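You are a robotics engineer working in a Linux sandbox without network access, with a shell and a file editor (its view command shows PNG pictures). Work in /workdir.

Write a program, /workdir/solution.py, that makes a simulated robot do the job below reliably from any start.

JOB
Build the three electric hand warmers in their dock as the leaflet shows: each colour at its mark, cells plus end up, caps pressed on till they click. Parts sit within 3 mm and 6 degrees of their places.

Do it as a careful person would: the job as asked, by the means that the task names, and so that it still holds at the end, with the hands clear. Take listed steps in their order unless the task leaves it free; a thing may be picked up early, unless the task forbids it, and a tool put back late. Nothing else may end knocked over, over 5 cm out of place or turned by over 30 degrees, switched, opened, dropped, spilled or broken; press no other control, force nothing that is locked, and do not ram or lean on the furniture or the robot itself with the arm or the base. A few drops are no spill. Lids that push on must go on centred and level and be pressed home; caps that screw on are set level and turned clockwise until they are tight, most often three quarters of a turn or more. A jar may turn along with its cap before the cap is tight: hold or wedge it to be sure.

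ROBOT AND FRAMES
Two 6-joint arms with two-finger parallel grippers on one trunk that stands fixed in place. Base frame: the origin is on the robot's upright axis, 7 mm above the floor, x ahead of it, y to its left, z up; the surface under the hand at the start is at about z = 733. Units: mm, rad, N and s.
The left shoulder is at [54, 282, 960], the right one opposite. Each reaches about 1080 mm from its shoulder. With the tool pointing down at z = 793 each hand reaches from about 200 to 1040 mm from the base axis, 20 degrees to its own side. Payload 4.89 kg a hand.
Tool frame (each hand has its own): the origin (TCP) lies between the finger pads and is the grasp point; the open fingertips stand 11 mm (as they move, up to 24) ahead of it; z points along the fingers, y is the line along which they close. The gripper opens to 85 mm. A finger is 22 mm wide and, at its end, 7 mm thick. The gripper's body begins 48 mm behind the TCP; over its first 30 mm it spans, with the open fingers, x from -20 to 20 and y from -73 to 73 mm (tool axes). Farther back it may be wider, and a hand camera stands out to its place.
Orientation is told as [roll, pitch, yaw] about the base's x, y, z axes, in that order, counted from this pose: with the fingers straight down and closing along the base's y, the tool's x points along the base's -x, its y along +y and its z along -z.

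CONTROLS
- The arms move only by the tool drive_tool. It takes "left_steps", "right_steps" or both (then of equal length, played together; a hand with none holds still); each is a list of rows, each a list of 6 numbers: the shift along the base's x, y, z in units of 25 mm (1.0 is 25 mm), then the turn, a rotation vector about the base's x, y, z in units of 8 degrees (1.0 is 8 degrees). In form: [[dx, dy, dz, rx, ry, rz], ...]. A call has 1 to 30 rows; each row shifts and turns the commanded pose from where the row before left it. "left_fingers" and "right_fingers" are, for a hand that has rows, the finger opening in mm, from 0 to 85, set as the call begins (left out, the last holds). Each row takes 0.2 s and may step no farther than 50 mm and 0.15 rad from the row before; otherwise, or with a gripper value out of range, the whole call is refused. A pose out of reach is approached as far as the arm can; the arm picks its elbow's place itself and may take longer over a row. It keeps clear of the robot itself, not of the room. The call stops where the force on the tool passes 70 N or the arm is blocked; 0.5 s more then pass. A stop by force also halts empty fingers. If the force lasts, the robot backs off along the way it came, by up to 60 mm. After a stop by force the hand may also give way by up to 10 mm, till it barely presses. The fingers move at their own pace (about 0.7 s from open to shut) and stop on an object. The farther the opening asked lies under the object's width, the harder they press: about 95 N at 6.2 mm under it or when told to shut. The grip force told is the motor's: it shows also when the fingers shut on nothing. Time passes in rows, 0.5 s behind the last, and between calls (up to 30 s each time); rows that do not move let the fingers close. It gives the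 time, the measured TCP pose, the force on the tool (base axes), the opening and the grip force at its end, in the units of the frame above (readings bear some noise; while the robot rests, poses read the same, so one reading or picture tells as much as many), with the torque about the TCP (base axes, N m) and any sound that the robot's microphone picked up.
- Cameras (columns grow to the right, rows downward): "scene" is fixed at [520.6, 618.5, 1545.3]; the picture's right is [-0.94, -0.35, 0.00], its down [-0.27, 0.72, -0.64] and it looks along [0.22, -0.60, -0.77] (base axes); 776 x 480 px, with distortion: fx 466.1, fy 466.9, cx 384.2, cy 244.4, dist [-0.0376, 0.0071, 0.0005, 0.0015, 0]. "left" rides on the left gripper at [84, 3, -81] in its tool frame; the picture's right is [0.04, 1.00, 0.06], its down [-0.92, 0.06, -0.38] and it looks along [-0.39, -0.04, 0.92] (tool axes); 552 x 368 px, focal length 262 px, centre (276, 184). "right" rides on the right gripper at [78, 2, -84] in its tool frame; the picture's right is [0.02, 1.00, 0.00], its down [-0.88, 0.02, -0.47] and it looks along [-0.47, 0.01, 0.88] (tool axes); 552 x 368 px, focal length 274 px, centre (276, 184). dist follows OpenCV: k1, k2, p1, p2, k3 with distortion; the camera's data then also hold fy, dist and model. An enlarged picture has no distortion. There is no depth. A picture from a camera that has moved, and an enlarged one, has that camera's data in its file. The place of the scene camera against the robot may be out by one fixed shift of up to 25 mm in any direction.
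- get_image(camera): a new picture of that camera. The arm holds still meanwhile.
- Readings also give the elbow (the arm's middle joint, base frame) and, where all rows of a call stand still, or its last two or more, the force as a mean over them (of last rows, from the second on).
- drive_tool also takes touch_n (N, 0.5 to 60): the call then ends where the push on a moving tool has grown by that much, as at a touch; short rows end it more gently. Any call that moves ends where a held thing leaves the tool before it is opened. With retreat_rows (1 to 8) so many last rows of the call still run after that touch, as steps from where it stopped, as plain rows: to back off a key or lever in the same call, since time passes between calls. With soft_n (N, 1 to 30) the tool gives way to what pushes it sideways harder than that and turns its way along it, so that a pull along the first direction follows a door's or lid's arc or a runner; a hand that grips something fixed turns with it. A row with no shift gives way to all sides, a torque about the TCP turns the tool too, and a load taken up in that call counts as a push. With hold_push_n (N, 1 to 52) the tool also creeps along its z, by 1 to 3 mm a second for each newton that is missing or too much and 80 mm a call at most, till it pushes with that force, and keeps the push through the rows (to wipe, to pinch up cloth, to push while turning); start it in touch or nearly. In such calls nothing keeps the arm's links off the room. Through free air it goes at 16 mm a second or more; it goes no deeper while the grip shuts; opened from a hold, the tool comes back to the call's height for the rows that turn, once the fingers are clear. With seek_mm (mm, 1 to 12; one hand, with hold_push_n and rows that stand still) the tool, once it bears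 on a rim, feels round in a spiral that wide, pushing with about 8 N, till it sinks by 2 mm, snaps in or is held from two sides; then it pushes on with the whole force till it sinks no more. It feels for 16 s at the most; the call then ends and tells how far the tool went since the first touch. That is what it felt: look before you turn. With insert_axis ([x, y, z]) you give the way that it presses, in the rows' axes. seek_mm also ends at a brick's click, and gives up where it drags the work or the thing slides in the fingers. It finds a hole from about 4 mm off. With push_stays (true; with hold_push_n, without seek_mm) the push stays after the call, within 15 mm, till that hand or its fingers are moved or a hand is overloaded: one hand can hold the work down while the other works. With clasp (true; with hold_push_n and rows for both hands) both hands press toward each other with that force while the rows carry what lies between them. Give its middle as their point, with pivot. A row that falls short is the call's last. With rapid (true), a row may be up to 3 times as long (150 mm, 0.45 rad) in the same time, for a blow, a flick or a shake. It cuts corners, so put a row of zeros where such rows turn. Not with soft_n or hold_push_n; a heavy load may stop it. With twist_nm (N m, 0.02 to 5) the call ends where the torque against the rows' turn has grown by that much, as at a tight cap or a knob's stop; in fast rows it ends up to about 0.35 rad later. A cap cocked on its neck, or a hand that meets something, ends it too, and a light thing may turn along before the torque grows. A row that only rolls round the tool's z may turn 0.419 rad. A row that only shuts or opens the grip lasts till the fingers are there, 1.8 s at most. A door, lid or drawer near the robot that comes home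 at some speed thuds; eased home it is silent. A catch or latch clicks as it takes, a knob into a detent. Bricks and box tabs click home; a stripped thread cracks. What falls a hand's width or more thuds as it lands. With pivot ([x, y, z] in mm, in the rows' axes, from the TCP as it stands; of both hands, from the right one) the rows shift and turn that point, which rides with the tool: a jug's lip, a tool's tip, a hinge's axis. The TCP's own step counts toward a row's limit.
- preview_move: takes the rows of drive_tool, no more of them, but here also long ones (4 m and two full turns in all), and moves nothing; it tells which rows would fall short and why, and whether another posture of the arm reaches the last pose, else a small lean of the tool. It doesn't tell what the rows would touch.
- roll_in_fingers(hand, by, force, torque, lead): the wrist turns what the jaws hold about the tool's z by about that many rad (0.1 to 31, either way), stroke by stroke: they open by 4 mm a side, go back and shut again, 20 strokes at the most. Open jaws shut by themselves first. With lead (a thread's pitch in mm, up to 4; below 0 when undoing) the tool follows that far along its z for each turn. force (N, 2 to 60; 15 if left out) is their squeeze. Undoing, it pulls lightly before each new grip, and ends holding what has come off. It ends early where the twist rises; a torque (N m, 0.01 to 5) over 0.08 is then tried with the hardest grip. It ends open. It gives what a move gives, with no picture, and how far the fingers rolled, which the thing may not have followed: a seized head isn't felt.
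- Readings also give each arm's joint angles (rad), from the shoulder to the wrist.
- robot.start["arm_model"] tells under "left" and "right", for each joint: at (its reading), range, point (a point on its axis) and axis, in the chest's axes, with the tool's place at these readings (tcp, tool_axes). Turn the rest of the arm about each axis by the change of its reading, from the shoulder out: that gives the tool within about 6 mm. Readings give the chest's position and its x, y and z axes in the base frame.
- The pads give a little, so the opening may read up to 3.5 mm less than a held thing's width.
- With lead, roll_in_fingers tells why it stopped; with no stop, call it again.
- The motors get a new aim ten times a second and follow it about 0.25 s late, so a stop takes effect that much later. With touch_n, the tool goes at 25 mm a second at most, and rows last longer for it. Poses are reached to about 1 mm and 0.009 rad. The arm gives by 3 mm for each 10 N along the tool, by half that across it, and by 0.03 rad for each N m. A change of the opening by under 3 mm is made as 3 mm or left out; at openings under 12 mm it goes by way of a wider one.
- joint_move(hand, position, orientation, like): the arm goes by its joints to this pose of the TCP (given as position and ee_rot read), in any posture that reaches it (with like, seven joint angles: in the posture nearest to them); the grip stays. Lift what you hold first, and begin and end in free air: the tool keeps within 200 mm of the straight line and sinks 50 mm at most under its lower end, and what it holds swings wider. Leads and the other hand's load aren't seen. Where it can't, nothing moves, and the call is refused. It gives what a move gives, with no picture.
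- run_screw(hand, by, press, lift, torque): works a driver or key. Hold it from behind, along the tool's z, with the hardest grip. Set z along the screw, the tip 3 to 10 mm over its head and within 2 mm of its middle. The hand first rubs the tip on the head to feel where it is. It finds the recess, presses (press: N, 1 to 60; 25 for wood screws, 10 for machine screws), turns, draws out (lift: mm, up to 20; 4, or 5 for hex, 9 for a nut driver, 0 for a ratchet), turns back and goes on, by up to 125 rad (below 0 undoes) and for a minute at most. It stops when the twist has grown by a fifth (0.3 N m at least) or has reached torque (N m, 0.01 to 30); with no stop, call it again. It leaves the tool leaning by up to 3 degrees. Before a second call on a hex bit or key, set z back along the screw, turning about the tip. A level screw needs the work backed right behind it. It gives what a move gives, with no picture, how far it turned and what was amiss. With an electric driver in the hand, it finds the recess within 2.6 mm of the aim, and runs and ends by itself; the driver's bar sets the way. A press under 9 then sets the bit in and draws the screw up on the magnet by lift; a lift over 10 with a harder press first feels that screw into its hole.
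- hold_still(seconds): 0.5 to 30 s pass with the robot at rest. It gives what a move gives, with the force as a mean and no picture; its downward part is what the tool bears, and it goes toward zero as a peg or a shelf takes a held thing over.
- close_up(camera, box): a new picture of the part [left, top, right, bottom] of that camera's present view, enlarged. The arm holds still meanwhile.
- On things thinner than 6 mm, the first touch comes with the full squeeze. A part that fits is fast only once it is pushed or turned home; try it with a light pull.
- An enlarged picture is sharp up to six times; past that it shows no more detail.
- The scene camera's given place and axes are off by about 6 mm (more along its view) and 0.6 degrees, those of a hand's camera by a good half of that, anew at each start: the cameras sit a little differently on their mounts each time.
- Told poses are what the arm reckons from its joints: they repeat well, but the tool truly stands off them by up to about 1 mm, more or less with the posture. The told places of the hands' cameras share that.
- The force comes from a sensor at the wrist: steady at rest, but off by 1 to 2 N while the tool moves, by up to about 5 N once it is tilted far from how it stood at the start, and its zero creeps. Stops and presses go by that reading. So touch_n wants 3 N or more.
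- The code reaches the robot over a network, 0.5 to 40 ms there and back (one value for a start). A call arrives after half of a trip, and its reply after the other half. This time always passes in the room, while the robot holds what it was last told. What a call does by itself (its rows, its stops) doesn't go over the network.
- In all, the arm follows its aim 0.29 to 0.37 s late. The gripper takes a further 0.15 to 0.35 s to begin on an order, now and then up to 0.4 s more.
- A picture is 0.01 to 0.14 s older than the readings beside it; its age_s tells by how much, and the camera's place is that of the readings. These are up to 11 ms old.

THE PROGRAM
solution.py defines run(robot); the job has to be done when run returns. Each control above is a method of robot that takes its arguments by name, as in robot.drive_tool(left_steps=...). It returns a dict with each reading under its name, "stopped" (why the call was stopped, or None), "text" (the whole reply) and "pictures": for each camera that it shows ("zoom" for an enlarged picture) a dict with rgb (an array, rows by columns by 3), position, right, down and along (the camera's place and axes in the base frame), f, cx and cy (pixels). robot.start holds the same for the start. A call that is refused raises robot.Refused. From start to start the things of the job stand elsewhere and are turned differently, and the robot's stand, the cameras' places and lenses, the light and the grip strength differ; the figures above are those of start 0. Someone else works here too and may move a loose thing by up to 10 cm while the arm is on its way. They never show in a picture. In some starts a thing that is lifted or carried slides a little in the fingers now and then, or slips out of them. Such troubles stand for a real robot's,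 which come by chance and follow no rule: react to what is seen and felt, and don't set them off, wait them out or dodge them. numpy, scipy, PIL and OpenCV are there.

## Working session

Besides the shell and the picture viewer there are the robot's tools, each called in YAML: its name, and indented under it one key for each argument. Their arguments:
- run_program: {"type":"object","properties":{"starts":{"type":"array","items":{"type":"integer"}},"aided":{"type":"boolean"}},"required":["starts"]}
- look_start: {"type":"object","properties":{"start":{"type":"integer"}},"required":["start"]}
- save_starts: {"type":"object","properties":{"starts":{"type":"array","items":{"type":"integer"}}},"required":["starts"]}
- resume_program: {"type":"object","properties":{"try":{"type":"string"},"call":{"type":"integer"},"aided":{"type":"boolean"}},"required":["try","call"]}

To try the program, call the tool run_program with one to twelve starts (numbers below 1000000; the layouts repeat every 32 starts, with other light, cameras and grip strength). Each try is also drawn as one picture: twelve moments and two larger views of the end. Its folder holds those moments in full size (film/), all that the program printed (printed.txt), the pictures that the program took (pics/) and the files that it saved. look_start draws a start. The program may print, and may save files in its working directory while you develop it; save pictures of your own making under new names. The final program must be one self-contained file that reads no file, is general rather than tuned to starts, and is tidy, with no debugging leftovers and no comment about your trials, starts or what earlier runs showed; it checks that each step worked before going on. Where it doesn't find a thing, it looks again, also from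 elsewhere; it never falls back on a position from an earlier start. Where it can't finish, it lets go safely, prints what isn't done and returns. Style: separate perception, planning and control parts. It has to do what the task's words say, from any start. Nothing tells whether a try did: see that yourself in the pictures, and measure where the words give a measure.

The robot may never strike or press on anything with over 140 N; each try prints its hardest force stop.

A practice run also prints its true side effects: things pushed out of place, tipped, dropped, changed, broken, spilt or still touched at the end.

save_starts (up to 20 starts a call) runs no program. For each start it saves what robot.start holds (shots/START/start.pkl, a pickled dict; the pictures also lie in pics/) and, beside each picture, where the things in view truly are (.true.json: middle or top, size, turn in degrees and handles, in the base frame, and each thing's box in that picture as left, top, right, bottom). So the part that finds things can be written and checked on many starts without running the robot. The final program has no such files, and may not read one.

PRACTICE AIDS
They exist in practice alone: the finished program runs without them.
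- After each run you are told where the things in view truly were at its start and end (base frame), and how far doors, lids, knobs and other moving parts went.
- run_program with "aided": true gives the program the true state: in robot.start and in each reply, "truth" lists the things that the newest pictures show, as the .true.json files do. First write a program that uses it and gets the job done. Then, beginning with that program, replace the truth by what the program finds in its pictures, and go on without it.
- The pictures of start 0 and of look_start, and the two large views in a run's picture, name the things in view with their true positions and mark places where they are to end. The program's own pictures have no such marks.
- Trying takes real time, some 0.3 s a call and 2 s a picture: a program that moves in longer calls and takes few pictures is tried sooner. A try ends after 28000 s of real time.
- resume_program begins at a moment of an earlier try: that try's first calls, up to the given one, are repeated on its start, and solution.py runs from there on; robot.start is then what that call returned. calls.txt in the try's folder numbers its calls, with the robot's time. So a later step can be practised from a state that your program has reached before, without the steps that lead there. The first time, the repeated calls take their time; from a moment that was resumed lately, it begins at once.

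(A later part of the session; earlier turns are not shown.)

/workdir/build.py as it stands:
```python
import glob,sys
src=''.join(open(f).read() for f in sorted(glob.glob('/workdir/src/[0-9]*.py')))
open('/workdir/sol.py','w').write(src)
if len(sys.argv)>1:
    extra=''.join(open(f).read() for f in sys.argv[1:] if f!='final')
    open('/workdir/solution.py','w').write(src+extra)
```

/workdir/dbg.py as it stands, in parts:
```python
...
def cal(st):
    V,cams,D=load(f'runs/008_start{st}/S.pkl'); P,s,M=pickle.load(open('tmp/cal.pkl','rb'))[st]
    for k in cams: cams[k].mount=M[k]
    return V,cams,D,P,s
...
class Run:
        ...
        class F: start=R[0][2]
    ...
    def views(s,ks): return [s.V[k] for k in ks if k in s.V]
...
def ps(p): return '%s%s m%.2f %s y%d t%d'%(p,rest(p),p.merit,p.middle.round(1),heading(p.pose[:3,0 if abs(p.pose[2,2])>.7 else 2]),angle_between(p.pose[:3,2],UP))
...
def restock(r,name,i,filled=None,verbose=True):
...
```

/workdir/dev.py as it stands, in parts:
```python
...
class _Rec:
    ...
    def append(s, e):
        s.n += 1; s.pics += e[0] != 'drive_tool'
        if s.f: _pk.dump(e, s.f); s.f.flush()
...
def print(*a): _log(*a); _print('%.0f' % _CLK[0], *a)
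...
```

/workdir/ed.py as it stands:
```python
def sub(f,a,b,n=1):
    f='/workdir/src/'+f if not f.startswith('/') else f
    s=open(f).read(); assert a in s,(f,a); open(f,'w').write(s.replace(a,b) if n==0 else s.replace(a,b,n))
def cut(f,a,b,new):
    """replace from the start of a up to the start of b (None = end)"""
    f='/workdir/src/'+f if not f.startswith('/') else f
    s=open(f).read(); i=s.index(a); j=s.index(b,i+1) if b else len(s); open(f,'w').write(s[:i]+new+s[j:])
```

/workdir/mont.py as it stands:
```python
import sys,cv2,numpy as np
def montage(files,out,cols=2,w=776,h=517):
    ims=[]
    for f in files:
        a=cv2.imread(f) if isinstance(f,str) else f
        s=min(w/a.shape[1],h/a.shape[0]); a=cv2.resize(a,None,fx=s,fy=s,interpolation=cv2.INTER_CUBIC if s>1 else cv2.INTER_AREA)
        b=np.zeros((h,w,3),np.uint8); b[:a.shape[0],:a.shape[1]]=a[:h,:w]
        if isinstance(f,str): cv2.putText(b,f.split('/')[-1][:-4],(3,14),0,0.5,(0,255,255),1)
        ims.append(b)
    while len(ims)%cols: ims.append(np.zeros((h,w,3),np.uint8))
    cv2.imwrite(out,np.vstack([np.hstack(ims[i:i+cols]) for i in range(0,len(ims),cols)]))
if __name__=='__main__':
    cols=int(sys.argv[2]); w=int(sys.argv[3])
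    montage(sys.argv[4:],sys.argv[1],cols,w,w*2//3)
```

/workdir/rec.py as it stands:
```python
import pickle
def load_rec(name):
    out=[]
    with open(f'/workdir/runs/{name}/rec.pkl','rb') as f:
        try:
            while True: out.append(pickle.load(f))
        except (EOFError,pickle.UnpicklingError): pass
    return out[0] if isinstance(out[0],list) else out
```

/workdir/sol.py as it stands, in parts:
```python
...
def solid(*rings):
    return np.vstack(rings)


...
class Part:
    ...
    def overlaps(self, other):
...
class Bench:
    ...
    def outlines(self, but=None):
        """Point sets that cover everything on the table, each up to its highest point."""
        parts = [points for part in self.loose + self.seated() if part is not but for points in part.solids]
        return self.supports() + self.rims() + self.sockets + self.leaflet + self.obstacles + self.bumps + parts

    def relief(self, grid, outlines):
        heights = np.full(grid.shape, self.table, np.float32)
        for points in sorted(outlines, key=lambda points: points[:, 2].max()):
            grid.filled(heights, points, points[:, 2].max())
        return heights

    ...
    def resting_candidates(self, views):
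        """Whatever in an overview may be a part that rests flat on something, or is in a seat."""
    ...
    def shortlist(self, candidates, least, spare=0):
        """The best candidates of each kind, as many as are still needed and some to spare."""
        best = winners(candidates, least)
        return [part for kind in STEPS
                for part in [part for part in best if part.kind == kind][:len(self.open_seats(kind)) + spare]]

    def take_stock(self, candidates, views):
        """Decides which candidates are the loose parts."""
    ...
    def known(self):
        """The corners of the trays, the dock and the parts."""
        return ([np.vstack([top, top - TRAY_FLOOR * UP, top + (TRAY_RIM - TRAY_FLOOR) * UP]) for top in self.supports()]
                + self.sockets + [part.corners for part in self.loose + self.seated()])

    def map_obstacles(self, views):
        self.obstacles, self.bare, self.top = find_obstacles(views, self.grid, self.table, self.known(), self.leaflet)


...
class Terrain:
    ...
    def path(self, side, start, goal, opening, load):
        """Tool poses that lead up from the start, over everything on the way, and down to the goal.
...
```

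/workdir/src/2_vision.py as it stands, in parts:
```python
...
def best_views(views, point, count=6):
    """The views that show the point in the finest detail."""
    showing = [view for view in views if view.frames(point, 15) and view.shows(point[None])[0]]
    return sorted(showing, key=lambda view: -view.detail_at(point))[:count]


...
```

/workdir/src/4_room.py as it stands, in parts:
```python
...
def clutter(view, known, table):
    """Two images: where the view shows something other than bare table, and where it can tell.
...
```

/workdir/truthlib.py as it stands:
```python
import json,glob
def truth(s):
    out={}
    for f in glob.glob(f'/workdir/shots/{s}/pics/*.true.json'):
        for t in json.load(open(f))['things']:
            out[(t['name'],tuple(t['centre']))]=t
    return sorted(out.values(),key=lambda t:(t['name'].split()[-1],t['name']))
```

run_program:
  starts: [115,162,169,136,130,114]
  aided: true

```text
start 115: the program ran to its end; ended at 128 s after 124 calls; force stops 0; side effects: none; picture: runs/025_start115/film.png
truly, at the start (base frame, mm): pink heater core middle [915.0, 367.0, 770.0], turned -167.0 degrees; pink metal shell middle [960.0, 256.0, 760.0], turned -117.0 degrees; rechargeable cell middle [897.0, -232.0, 770.0], turned -148.0 degrees; rechargeable cell middle [850.0, -297.0, 770.0], turned -74.0 degrees; contact bridge middle [650.0, -187.0, 739.0], turned 97.0 degrees; teal heater core middle [848.0, 223.0, 770.0], turned 89.0 degrees; teal metal shell middle [986.0, 325.0, 760.0], turned 69.0 degrees; rechargeable cell middle [881.0, -463.0, 764.0], turned -128.0 degrees; rechargeable cell middle [803.0, -228.0, 770.0], turned -13.0 degrees; contact bridge middle [727.0, -265.0, 745.0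], turned -178.0 degrees; purple heater core middle [873.0, 302.0, 770.0], turned -160.0 degrees; purple metal shell middle [914.0, 202.0, 760.0], turned 64.0 degrees; rechargeable cell middle [803.0, -273.0, 770.0], turned 54.0 degrees; rechargeable cell middle [768.0, -371.0, 770.0], turned 30.0 degrees; contact bridge middle [708.0, -348.0, 745.0], turned -114.0 degrees; pink warmer cap middle [832.0, 377.0, 755.0], turned 28.0 degrees
truly, at the end (base frame, mm): pink heater core middle [915.0, 367.0, 770.0], turned -167.0 degrees; pink metal shell middle [960.0, 256.0, 760.0], turned -117.0 degrees; rechargeable cell middle [897.0, -232.0, 770.0], turned -148.0 degrees; rechargeable cell middle [850.0, -297.0, 770.0], turned -74.0 degrees; contact bridge middle [650.0, -187.0, 739.0], turned 97.0 degrees; teal heater core middle [848.0, 223.0, 770.0], turned 89.0 degrees; teal metal shell middle [986.0, 325.0, 760.0], turned 69.0 degrees; rechargeable cell middle [881.0, -463.0, 764.0], turned -128.0 degrees; rechargeable cell middle [803.0, -228.0, 770.0], turned -13.0 degrees; contact bridge middle [727.0, -265.0, 745.0], turned -178.0 degrees; purple heater core middle [873.0, 302.0, 770.0], turned -160.0 degrees; purple metal shell middle [914.0, 202.0, 760.0], turned 64.0 degrees; rechargeable cell middle [803.0, -273.0, 770.0], turned 54.0 degrees; rechargeable cell middle [768.0, -371.0, 770.0], turned 30.0 degrees; contact bridge middle [708.0, -348.0, 745.0], turned -114.0 degrees; pink warmer cap middle [832.0, 377.0, 755.0], turned 28.0 degrees
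18 found; least [0.72, 0.76, 0.77] trays 2 6 53
128 Not done: survey only.
calls 125 pics 78

start 162: the program ran to its end; ended at 129 s after 121 calls; force stops 0; side effects: none; picture: runs/025_start162/film.png
truly, at the start (base frame, mm): pink heater core middle [892.0, 402.0, 776.0], turned 151.0 degrees; pink metal shell middle [810.0, 282.0, 763.0], turned -146.0 degrees; rechargeable cell middle [959.0, -153.0, 774.0], turned -64.0 degrees; rechargeable cell middle [957.0, -251.0, 774.0], turned -37.0 degrees; contact bridge middle [731.0, -319.0, 742.0], turned 113.0 degrees; teal heater core middle [702.0, 410.0, 773.0], turned 55.0 degrees; teal metal shell middle [853.0, 448.0, 763.0], turned 143.0 degrees; rechargeable cell middle [1061.0, -294.0, 768.0], turned 1.0 degrees; rechargeable cell middle [888.0, -168.0, 774.0], turned -10.0 degrees; contact bridge middle [829.0, -330.0, 748.0], turned -42.0 degrees; purple heater core middle [792.0, 385.0, 773.0], turned 40.0 degrees; purple metal shell middle [890.0, 293.0, 763.0], turned 127.0 degrees; rechargeable cell middle [905.0, -244.0, 774.0], turned -60.0 degrees; rechargeable cell middle [903.0, -344.0, 774.0], turned 180.0 degrees; contact bridge middle [779.0, -216.0, 748.0], turned 107.0 degrees; pink warmer cap middle [766.0, 444.0, 760.0], turned 58.0 degrees
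truly, at the end (base frame, mm): pink heater core middle [892.0, 402.0, 776.0], turned 151.0 degrees; pink metal shell middle [810.0, 282.0, 763.0], turned -146.0 degrees; rechargeable cell middle [959.0, -153.0, 774.0], turned -64.0 degrees; rechargeable cell middle [957.0, -251.0, 774.0], turned -37.0 degrees; contact bridge middle [731.0, -319.0, 742.0], turned 113.0 degrees; teal heater core middle [702.0, 410.0, 773.0], turned 55.0 degrees; teal metal shell middle [853.0, 448.0, 763.0], turned 143.0 degrees; rechargeable cell middle [1061.0, -294.0, 768.0], turned 1.0 degrees; rechargeable cell middle [888.0, -168.0, 774.0], turned -10.0 degrees; contact bridge middle [829.0, -330.0, 748.0], turned -42.0 degrees; purple heater core middle [792.0, 385.0, 773.0], turned 40.0 degrees; purple metal shell middle [890.0, 293.0, 763.0], turned 127.0 degrees; rechargeable cell middle [905.0, -244.0, 774.0], turned -60.0 degrees; rechargeable cell middle [903.0, -344.0, 774.0], turned 180.0 degrees; contact bridge middle [779.0, -216.0, 748.0], turned 107.0 degrees; pink warmer cap middle [766.0, 444.0, 760.0], turned 58.0 degrees
18 found; least [0.76, 0.76, 0.8] trays 2 6 53
129 Not done: survey only.
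calls 122 pics 75

start 169: the program ran to its end; ended at 146 s after 130 calls; force stops 0; side effects: none; picture: runs/025_start169/film.png
truly, at the start (base frame, mm): pink heater core middle [850.0, 55.0, 771.0], turned 23.0 degrees; pink metal shell middle [909.0, 28.0, 761.0], turned -13.0 degrees; rechargeable cell middle [818.0, -461.0, 772.0], turned -100.0 degrees; rechargeable cell middle [826.0, -532.0, 772.0], turned -25.0 degrees; contact bridge middle [629.0, -481.0, 747.0], turned 165.0 degrees; teal heater core middle [920.0, 82.0, 771.0], turned -15.0 degrees; teal metal shell middle [910.0, 193.0, 761.0], turned 67.0 degrees; rechargeable cell middle [849.0, -557.0, 766.0], turned 121.0 degrees; rechargeable cell middle [778.0, -441.0, 772.0], turned -113.0 degrees; contact bridge middle [501.0, -441.0, 741.0], turned 77.0 degrees; purple heater core middle [965.0, 155.0, 771.0], turned -159.0 degrees; purple metal shell middle [841.0, 125.0, 761.0], turned 49.0 degrees; rechargeable cell middle [742.0, -472.0, 772.0], turned 87.0 degrees; rechargeable cell middle [731.0, -542.0, 772.0], turned -15.0 degrees; contact bridge middle [582.0, -385.0, 741.0], turned -69.0 degrees; pink warmer cap middle [625.0, 214.0, 751.0], turned -136.0 degrees
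truly, at the end (base frame, mm): pink heater core middle [850.0, 55.0, 771.0], turned 23.0 degrees; pink metal shell middle [909.0, 28.0, 761.0], turned -13.0 degrees; rechargeable cell middle [818.0, -461.0, 772.0], turned -100.0 degrees; rechargeable cell middle [826.0, -532.0, 772.0], turned -25.0 degrees; contact bridge middle [629.0, -481.0, 747.0], turned 165.0 degrees; teal heater core middle [920.0, 82.0, 771.0], turned -15.0 degrees; teal metal shell middle [910.0, 193.0, 761.0], turned 67.0 degrees; rechargeable cell middle [849.0, -557.0, 766.0], turned 121.0 degrees; rechargeable cell middle [778.0, -441.0, 772.0], turned -113.0 degrees; contact bridge middle [501.0, -441.0, 741.0], turned 77.0 degrees; purple heater core middle [965.0, 155.0, 771.0], turned -159.0 degrees; purple metal shell middle [841.0, 125.0, 761.0], turned 49.0 degrees; rechargeable cell middle [742.0, -472.0, 772.0], turned 87.0 degrees; rechargeable cell middle [731.0, -542.0, 772.0], turned -15.0 degrees; contact bridge middle [582.0, -385.0, 741.0], turned -69.0 degrees; pink warmer cap middle [625.0, 214.0, 751.0], turned -136.0 degrees
18 found; least [0.71, 0.71, 0.75] trays 2 6 53
146 Not done: survey only.
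calls 131 pics 78

start 136: the program ran to its end; ended at 120 s after 124 calls; force stops 0; side effects: none; picture: runs/025_start136/film.png
truly, at the start (base frame, mm): pink heater core middle [849.0, 402.0, 778.0], turned -14.0 degrees; pink metal shell middle [835.0, 244.0, 770.0], turned 52.0 degrees; rechargeable cell middle [885.0, -212.0, 778.0], turned 35.0 degrees; rechargeable cell middle [884.0, -315.0, 778.0], turned -62.0 degrees; contact bridge middle [780.0, -334.0, 753.0], turned -62.0 degrees; teal heater core middle [910.0, 284.0, 778.0], turned -90.0 degrees; teal metal shell middle [754.0, 430.0, 768.0], turned 177.0 degrees; rechargeable cell middle [1004.0, -377.0, 772.0], turned -33.0 degrees; rechargeable cell middle [823.0, -170.0, 778.0], turned -35.0 degrees; contact bridge middle [658.0, -389.0, 747.0], turned -158.0 degrees; purple heater core middle [738.0, 345.0, 778.0], turned -160.0 degrees; purple metal shell middle [808.0, 295.0, 768.0], turned 154.0 degrees; rechargeable cell middle [826.0, -271.0, 778.0], turned 157.0 degrees; rechargeable cell middle [831.0, -311.0, 778.0], turned 102.0 degrees; contact bridge middle [666.0, -184.0, 747.0], turned -72.0 degrees; pink warmer cap middle [569.0, 375.0, 757.0], turned 92.0 degrees
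truly, at the end (base frame, mm): pink heater core middle [849.0, 402.0, 778.0], turned -14.0 degrees; pink metal shell middle [835.0, 244.0, 770.0], turned 52.0 degrees; rechargeable cell middle [885.0, -212.0, 778.0], turned 35.0 degrees; rechargeable cell middle [884.0, -315.0, 778.0], turned -62.0 degrees; contact bridge middle [780.0, -334.0, 753.0], turned -62.0 degrees; teal heater core middle [910.0, 284.0, 778.0], turned -90.0 degrees; teal metal shell middle [754.0, 430.0, 768.0], turned 177.0 degrees; rechargeable cell middle [1004.0, -377.0, 772.0], turned -33.0 degrees; rechargeable cell middle [823.0, -170.0, 778.0], turned -35.0 degrees; contact bridge middle [658.0, -389.0, 747.0], turned -158.0 degrees; purple heater core middle [738.0, 345.0, 778.0], turned -160.0 degrees; purple metal shell middle [808.0, 295.0, 768.0], turned 154.0 degrees; rechargeable cell middle [826.0, -271.0, 778.0], turned 157.0 degrees; rechargeable cell middle [831.0, -311.0, 778.0], turned 102.0 degrees; contact bridge middle [666.0, -184.0, 747.0], turned -72.0 degrees; pink warmer cap middle [569.0, 375.0, 757.0], turned 92.0 degrees
18 found; least [0.74, 0.75, 0.77] trays 2 0 53
120 Not done: survey only.
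calls 125 pics 81

start 130: the program ran to its end; ended at 158 s after 139 calls; force stops 0; side effects: none; picture: runs/025_start130/film.png
truly, at the start (base frame, mm): pink heater core middle [891.0, 402.0, 776.0], turned 151.0 degrees; pink metal shell middle [810.0, 282.0, 763.0], turned -146.0 degrees; rechargeable cell middle [959.0, -153.0, 774.0], turned -64.0 degrees; rechargeable cell middle [957.0, -251.0, 774.0], turned -37.0 degrees; contact bridge middle [731.0, -319.0, 742.0], turned 113.0 degrees; teal heater core middle [702.0, 410.0, 773.0], turned 55.0 degrees; teal metal shell middle [853.0, 448.0, 763.0], turned 143.0 degrees; rechargeable cell middle [1061.0, -294.0, 768.0], turned 1.0 degrees; rechargeable cell middle [888.0, -168.0, 774.0], turned -10.0 degrees; contact bridge middle [829.0, -330.0, 748.0], turned -42.0 degrees; purple heater core middle [792.0, 385.0, 773.0], turned 40.0 degrees; purple metal shell middle [890.0, 293.0, 763.0], turned 127.0 degrees; rechargeable cell middle [905.0, -244.0, 774.0], turned -60.0 degrees; rechargeable cell middle [903.0, -344.0, 774.0], turned 180.0 degrees; contact bridge middle [779.0, -216.0, 748.0], turned 107.0 degrees; pink warmer cap middle [766.0, 443.0, 760.0], turned 58.0 degrees
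truly, at the end (base frame, mm): pink heater core middle [891.0, 402.0, 776.0], turned 151.0 degrees; pink metal shell middle [810.0, 282.0, 763.0], turned -146.0 degrees; rechargeable cell middle [959.0, -153.0, 774.0], turned -64.0 degrees; rechargeable cell middle [957.0, -251.0, 774.0], turned -37.0 degrees; contact bridge middle [731.0, -319.0, 742.0], turned 113.0 degrees; teal heater core middle [702.0, 410.0, 773.0], turned 55.0 degrees; teal metal shell middle [853.0, 448.0, 763.0], turned 143.0 degrees; rechargeable cell middle [1061.0, -294.0, 768.0], turned 1.0 degrees; rechargeable cell middle [888.0, -168.0, 774.0], turned -10.0 degrees; contact bridge middle [829.0, -330.0, 748.0], turned -42.0 degrees; purple heater core middle [792.0, 385.0, 773.0], turned 40.0 degrees; purple metal shell middle [890.0, 293.0, 763.0], turned 127.0 degrees; rechargeable cell middle [905.0, -244.0, 774.0], turned -60.0 degrees; rechargeable cell middle [903.0, -344.0, 774.0], turned 180.0 degrees; contact bridge middle [779.0, -216.0, 748.0], turned 107.0 degrees; pink warmer cap middle [766.0, 443.0, 760.0], turned 58.0 degrees
18 found; least [0.65, 0.66, 0.66] trays 2 0 53
158 Not done: survey only.
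calls 140 pics 83

start 114: the program ran to its end; ended at 130 s after 127 calls; force stops 0; side effects: none; picture: runs/025_start114/film.png
truly, at the start (base frame, mm): pink heater core middle [879.0, 72.0, 783.0], turned 73.0 degrees; pink metal shell middle [959.0, 138.0, 774.0], turned 92.0 degrees; rechargeable cell middle [941.0, -401.0, 778.0], turned 57.0 degrees; rechargeable cell middle [876.0, -436.0, 784.0], turned -53.0 degrees; contact bridge middle [718.0, -464.0, 759.0], turned -114.0 degrees; teal heater core middle [960.0, 35.0, 783.0], turned -42.0 degrees; teal metal shell middle [886.0, 223.0, 774.0], turned 148.0 degrees; rechargeable cell middle [922.0, -605.0, 778.0], turned -26.0 degrees; rechargeable cell middle [834.0, -400.0, 784.0], turned -98.0 degrees; contact bridge middle [641.0, -435.0, 754.0], turned -81.0 degrees; purple heater core middle [966.0, 227.0, 783.0], turned -42.0 degrees; purple metal shell middle [872.0, 170.0, 774.0], turned 150.0 degrees; rechargeable cell middle [796.0, -486.0, 784.0], turned -36.0 degrees; rechargeable cell middle [853.0, -494.0, 784.0], turned -145.0 degrees; contact bridge middle [632.0, -543.0, 754.0], turned -92.0 degrees; pink warmer cap middle [612.0, 167.0, 763.0], turned 42.0 degrees
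truly, at the end (base frame, mm): pink heater core middle [879.0, 72.0, 783.0], turned 73.0 degrees; pink metal shell middle [959.0, 138.0, 774.0], turned 92.0 degrees; rechargeable cell middle [941.0, -401.0, 778.0], turned 57.0 degrees; rechargeable cell middle [876.0, -436.0, 784.0], turned -53.0 degrees; contact bridge middle [718.0, -464.0, 759.0], turned -114.0 degrees; teal heater core middle [960.0, 35.0, 783.0], turned -42.0 degrees; teal metal shell middle [886.0, 223.0, 774.0], turned 148.0 degrees; rechargeable cell middle [922.0, -605.0, 778.0], turned -26.0 degrees; rechargeable cell middle [834.0, -400.0, 784.0], turned -98.0 degrees; contact bridge middle [641.0, -435.0, 754.0], turned -81.0 degrees; purple heater core middle [966.0, 227.0, 783.0], turned -42.0 degrees; purple metal shell middle [872.0, 170.0, 774.0], turned 150.0 degrees; rechargeable cell middle [796.0, -486.0, 784.0], turned -36.0 degrees; rechargeable cell middle [853.0, -494.0, 784.0], turned -145.0 degrees; contact bridge middle [632.0, -543.0, 754.0], turned -92.0 degrees; pink warmer cap middle [612.0, 167.0, 763.0], turned 42.0 degrees
18 found; least [0.8, 0.81, 0.85] trays 2 6 53
130 Not done: survey only.
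calls 128 pics 81
```

```bash
cd /workdir && cat > tmp/t64.py <<'EOF'
from dbg import *
f=sol.fit_pose; L=[]
def g(shape,pose,views,fr,*a,**k):
    r=f(shape,pose,views,fr,*a,**k)
    if list(fr)==[3,3,.5,0,0,1]: L.append('%.2f'%r[1])
    if list(fr)==[0,4,0,0,0,1]: L.append('r%.2f'%r[1])
    if list(fr)==[3, 3, 3, 0.3, 0.3, 1]: D.append(round(r[1],2))
    if list(fr)==[8, 8, 6, 0.4, 0.4, 1]: S.append(round(r[1],2))
    if list(fr)==[4, 4, 4, 0.4, 0.4, .4]: F.append(round(r[1],2))
    return r
sol.fit_pose=g
ims=[]
for name in sys.argv[1:]:
    L.clear(); D=[];S=[];F=[]
    if os.path.exists(f'runs/{name}/cal.pkl'): os.remove(f'runs/{name}/cal.pkl')
    r=Run(name); b=r.bench; print(name,' '.join(L)); print('  dock',sorted(D)[-8:],'\n  sight R',[s for s in S[:15] if s],'L',[s for s in S[15:] if s],'\n  fingers',min(F[:15]),np.median(F[:15]),min(F[15:]),np.median(F[15:]))
    ov=r.views(r.surveys[0]); c=b.resting_candidates(ov); sl=b.shortlist(c,.36,1)
    b.take_stock(c,ov+r.views(range(r.surveys[0][-1]+1,len(r.R)))); b.map_obstacles(ov)
    print('  coarse',len(c),sorted((round(max([x.merit for x in c if x.kind==p.kind and x.overlaps(p)]),2),p.kind) for p in b.loose)[:5],'spare',[ps(p) for p in sl if not any(p.overlaps(q) and p.kind==q.kind for q in b.loose)])
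    print('  obst',[(o[:, :2].mean(0).astype(int).tolist(), int(o[0, 2] - b.table), len(o)) for o in b.obstacles])
    h=b.relief(b.grid,b.outlines()); im=cv2.applyColorMap(np.sqrt((h-b.table)/270).clip(0,1).__mul__(255).astype(np.uint8),cv2.COLORMAP_TURBO); im[~b.top]//=3
    ims+=[im[::-1,::-1].copy(),r.R[0][2]['pictures']['scene']['rgb'][...,::-1].copy()]
    del r
montage(ims,'tmp/m.png',4,400,250)
EOF
./py tmp/t64.py 025_start115 025_start162 025_start169 025_start136 025_start130 025_start114
```

```text
025_start115 r0.79 r0.56 r0.73 r0.73 r0.76 r0.82 r0.77 r0.72 0.07 0.05 0.07 0.11 0.26 0.14 0.35 0.66
  dock [0.9, 0.91, 0.93, 0.93, 0.94, 0.96, 0.96, 0.97] 
  sight R [0.71, 0.8, 0.84, 0.74, 0.81, 0.78, 0.83, 0.89, 0.91, 0.89, 0.95, 0.97, 0.97, 0.95] L [0.89, 0.94, 0.85, 0.72, 0.67, 0.7, 0.85, 0.88, 0.85, 0.77, 0.77, 0.93, 0.92, 0.96, 0.89, 0.9] 
  fingers 0.74 0.77 0.64 0.94
  coarse 90 [(0.65, 'core'), (0.66, 'core'), (0.68, 'core'), (0.75, 'cell'), (0.75, 'shell')] spare []
  obst [([1028, -354], 125, 77)]
025_start162 r0.84 r0.79 r0.66 r0.74 r0.73 r0.62 r0.34 r0.51 0.63 0.27 0.11 0.35 0.09 0.06 0.09 0.08
  dock [0.91, 0.92, 0.92, 0.96, 0.96, 0.96, 0.98, 0.99] 
  sight R [0.68, 0.84, 0.88, 0.88, 0.92, 0.91, 0.9, 0.91, 0.96, 0.88, 0.93, 0.96, 0.99, 0.98] L [0.9, 0.92, 0.77, 0.58, 0.72, 0.8, 0.82, 0.9, 0.81, 0.77, 0.8, 0.86, 0.93, 0.96, 0.89, 0.78] 
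  fingers 0.83 0.87 0.8 0.86
  coarse 96 [(0.54, 'core'), (0.62, 'core'), (0.62, 'core'), (0.76, 'cell'), (0.77, 'shell')] spare []
  obst [([1050, 335], 125, 69)]
025_start169 r0.60 r0.45 r0.79 r0.70 r0.73 r0.70 r0.81 r0.81 0.06 0.07 0.11 0.09 0.30 0.10 0.35 0.70
  dock [0.78, 0.8, 0.83, 0.83, 0.84, 0.85, 0.94, 0.97] 
  sight R [0.33, 0.69, 0.85, 0.53, 0.84, 0.73, 0.76, 0.83, 0.94, 0.83, 0.83, 0.85, 0.84, 0.97, 0.78] L [0.66, 0.72, 0.73, 0.57, 0.72, 0.61, 0.73, 0.77, 0.75, 0.57, 0.52, 0.8, 0.79, 0.77, 0.66, 0.71] 
  fingers 0.81 0.9 0.69 0.79
  coarse 89 [(0.48, 'core'), (0.56, 'core'), (0.62, 'shell'), (0.62, 'shell'), (0.63, 'core')] spare ['bridgeU m0.40 [ 869.  -140.2  763.8] y24 t2']
  obst [([507, -699], 265, 536), ([693, -774], 265, 265), ([776, -798], 265, 26), ([725, 358], 135, 113), ([1134, -568], 265, 612), ([1193, 129], 265, 577)]
025_start136 r0.47 r0.55 r0.50 r0.50 r0.57 r0.52 r0.48 r0.66 0.20 0.08 0.20 0.38 0.11 0.09 0.10 0.10
  dock [0.75, 0.76, 0.79, 0.81, 0.81, 0.88, 0.93, 0.94] 
  sight R [0.81, 0.5, 0.74, 0.78, 0.19, 0.76, 0.73, 0.68, 0.69, 0.74, 0.75, 0.76, 0.81, 0.8, 0.96] L [0.93, 0.68, 0.14, 0.81, 0.69, 0.5, 0.81, 0.89, 0.71, 0.79, 0.94, 0.8, 0.54, 0.18] 
  fingers 0.67 0.73 0.62 0.75
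  coarse 91 [(0.59, 'cell'), (0.68, 'cell'), (0.69, 'cell'), (0.69, 'cell'), (0.69, 'shell')] spare []
  obst [([522, -525], 265, 307), ([769, -515], 215, 115)]
025_start130 r0.61 r0.50 r0.46 r0.50 r0.64 r0.72 r0.43 r0.63 0.37 0.16 0.08 0.23 0.11 0.08 0.11 0.09
  dock [0.8, 0.83, 0.84, 0.9, 0.91, 0.92, 0.93, 0.95] 
  sight R [0.63, 0.36, 0.64, 0.27, 0.84, 0.66, 0.73, 0.76, 0.83, 0.83, 0.58, 0.79, 0.9, 0.66] L [0.52, 0.52, 0.67, 0.53, 0.75, 0.74, 0.8, 0.91, 0.84, 0.75, 0.82, 0.93, 0.92, 0.95, 0.78, 0.81] 
  fingers 0.63 0.76 0.71 0.87
  coarse 103 [(0.49, 'cell'), (0.59, 'cell'), (0.61, 'cell'), (0.67, 'cell'), (0.68, 'cell')] spare ['bridgeD m0.48 [1168.2  511.7  740.4] y99 t179']
  obst [([1049, 329], 125, 61), ([1168, 536], 265, 413), ([1134, 658], 265, 66)]
025_start114 r0.75 r0.64 r0.44 r0.88 r0.69 r0.73 r0.75 r0.69 0.09 0.07 0.05 0.09 0.76 0.35 0.12 0.35
  dock [0.85, 0.9, 0.9, 0.9, 0.94, 0.94, 0.97, 0.99] 
  sight R [0.42, 0.93, 0.76, 0.78, 0.9, 0.94, 0.67, 0.81, 0.8, 0.95, 0.83, 0.85, 0.97, 0.99, 0.9] L [0.7, 0.78, 0.81, 0.73, 0.69, 0.75, 0.83, 0.91, 0.78, 0.76, 0.81, 0.86, 0.91, 0.8, 0.76, 0.78] 
  fingers 0.7 0.83 0.78 0.83
  coarse 102 [(0.69, 'core'), (0.7, 'core'), (0.72, 'core'), (0.72, 'shell'), (0.77, 'shell')] spare []
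  obst [([487, -586], 125, 154), ([646, 365], 265, 573)]/workdir/tmp/t64.py:21: RuntimeWarning: invalid value encountered in sqrt
  h=b.relief(b.grid,b.outlines()); im=cv2.applyColorMap(np.sqrt((h-b.table)/270).clip(0,1).__mul__(255).astype(np.uint8),cv2.COLORMAP_TURBO); im[~b.top]//=3
/workdir/tmp/t64.py:21: RuntimeWarning: invalid value encountered in cast
  h=b.relief(b.grid,b.outlines()); im=cv2.applyColorMap(np.sqrt((h-b.table)/270).clip(0,1).__mul__(255).astype(np.uint8),cv2.COLORMAP_TURBO); im[~b.top]//=3
```

View /workdir/tmp/m.png

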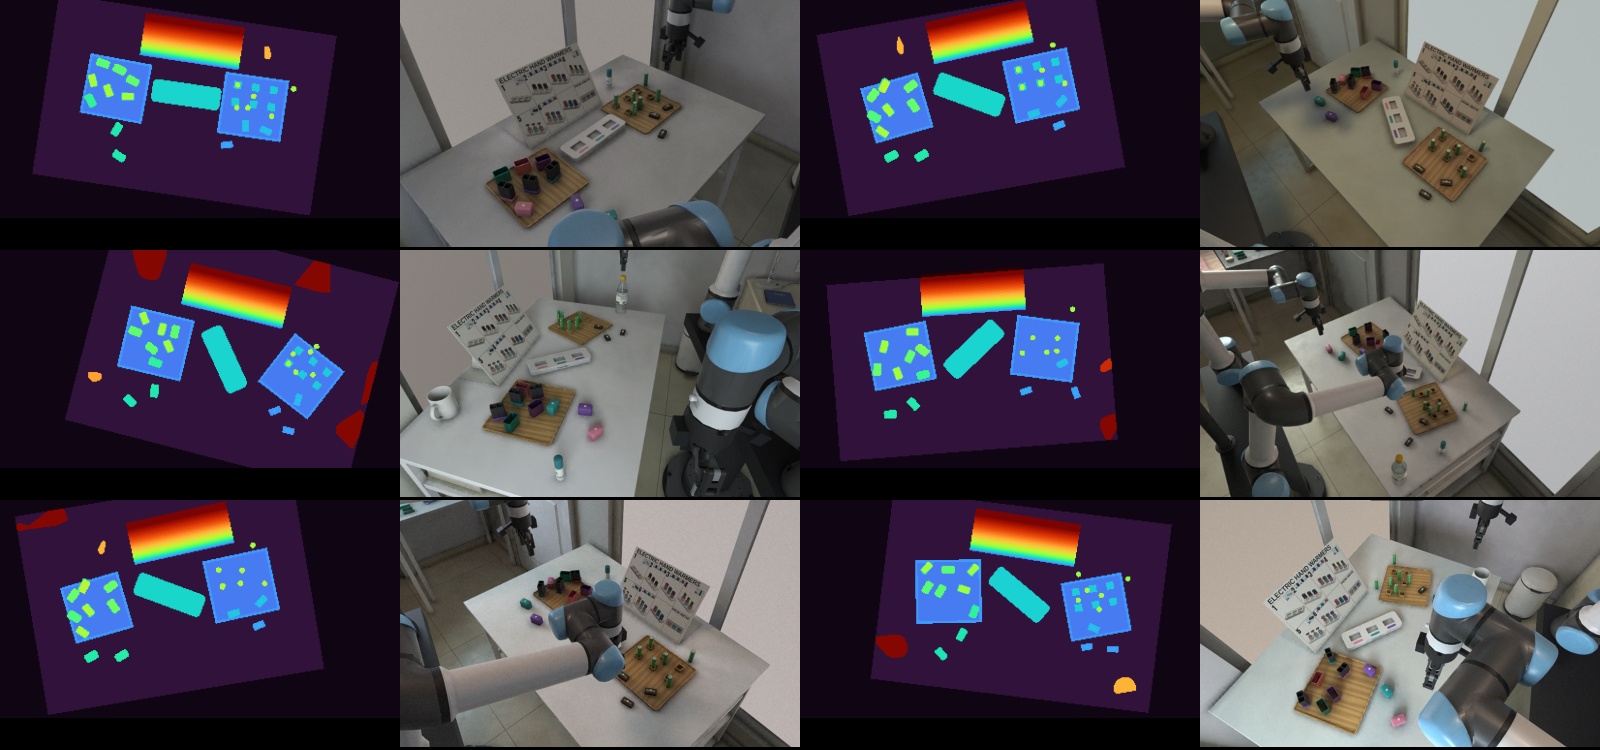

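```bash
cd /workdir && ./py -c "
from ed import *
sub('4_room.py','if support > 0.4 else []','if support > 0.22 else []')
" && grep obst runs/025_start169/log.txt; cat > tmp/t65.py <<'EOF'
from dbg import *
name='025_start169'
r=Run(name); b=restock(r,name,1); ov=r.ov
p=np.array([930,420,b.table+40])
ims=[]
for v in best_views(ov,p,6):
    c=clutter(v,b.known()+[solid(*b.leaflet)],b.table); im=v.rgb[...,::-1].copy()
    cs=cv2.findContours(c[...,0].astype(np.uint8),cv2.RETR_LIST,cv2.CHAIN_APPROX_NONE)[0]; cv2.drawContours(im,cs,-1,(0,0,255),1); ims.append(im)
    tones = cv2.GaussianBlur(v.tones, (0, 0), 0.8); detail = np.linalg.norm(tones - cv2.GaussianBlur(tones, (0, 0), 2.0), axis=2); print(np.percentile(detail,35))
montage(ims,'tmp/m.png',3,552,368)
EOF
./py tmp/t65.py
```

```text
   obst [([505, -673], 265, 256), ([502, -439], 55, 119), ([586, -390], 75, 153), ([626, 208], 75, 201), ([668, 108], 75, 210), ([727, 360], 135, 115), ([855, -560], 85, 43), ([1090, -556], 265, 137), ([1158, 143], 265, 198), ([1229, 98], 265, 148)]
   obst [([507, -699], 265, 536), ([693, -774], 265, 266), ([776, -798], 265, 26), ([725, 358], 135, 113), ([1134, -568], 265, 611), ([1193, 129], 265, 578)]
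025_start169 1 resting_candidates 89 short 19 -> 18 of 18 17.0s | odd: [] | spare: ['bridgeU m0.40 [ 869.  -140.2  763.8] y24 t2']
0.62658745
0.5349879
0.5149674
0.527761
```

View /workdir/tmp/m.png

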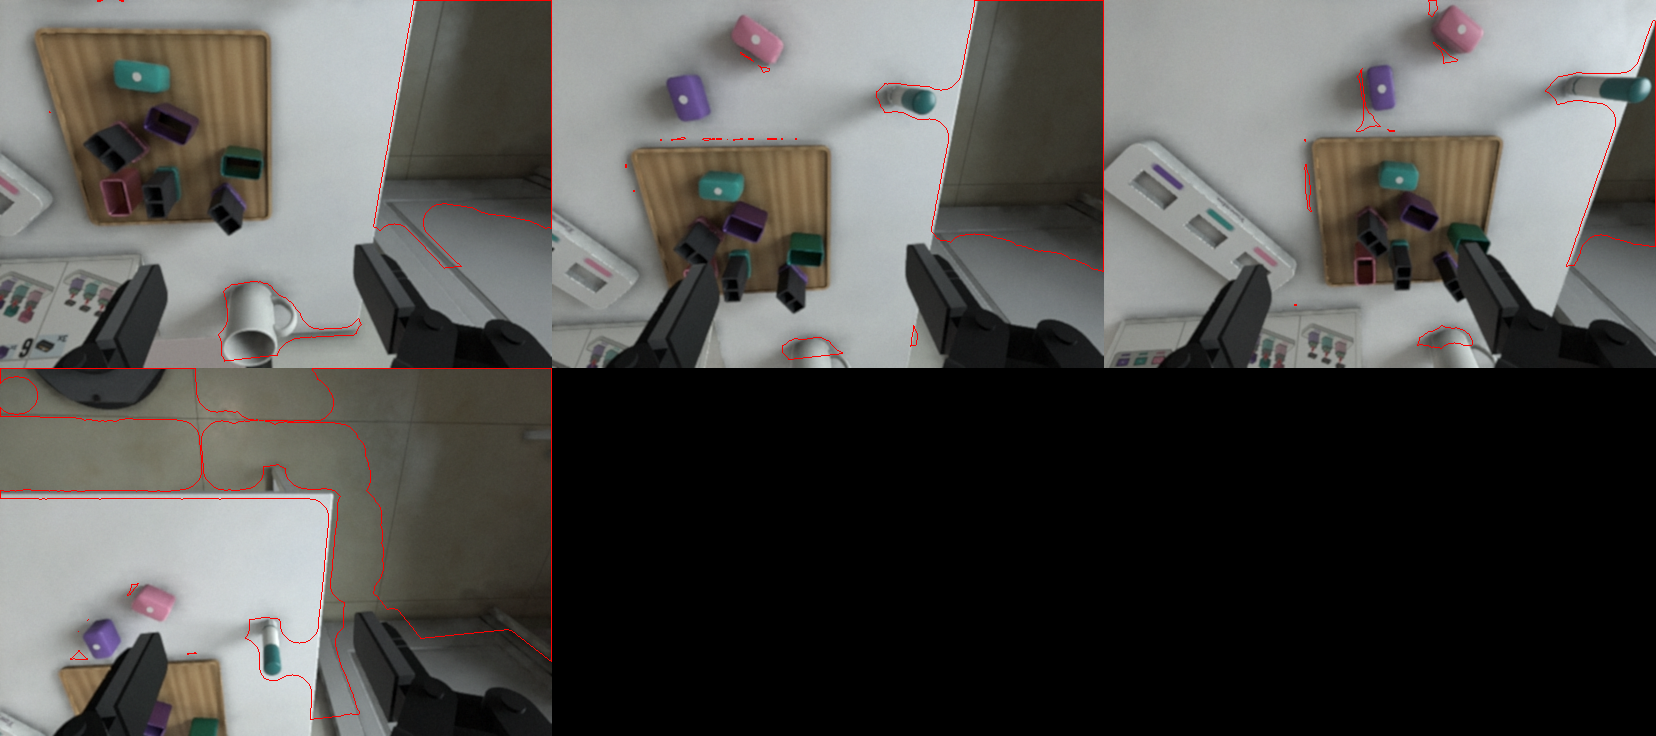

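```bash
cd /workdir && python3 build.py dev.py && tail -3 solution.py
```

```text
    try: _run(_Rob(robot))
    except Exception: print(_tb.format_exc()[-900:])
    _print('calls', len(_REC), 'pics', _REC.pics)
```

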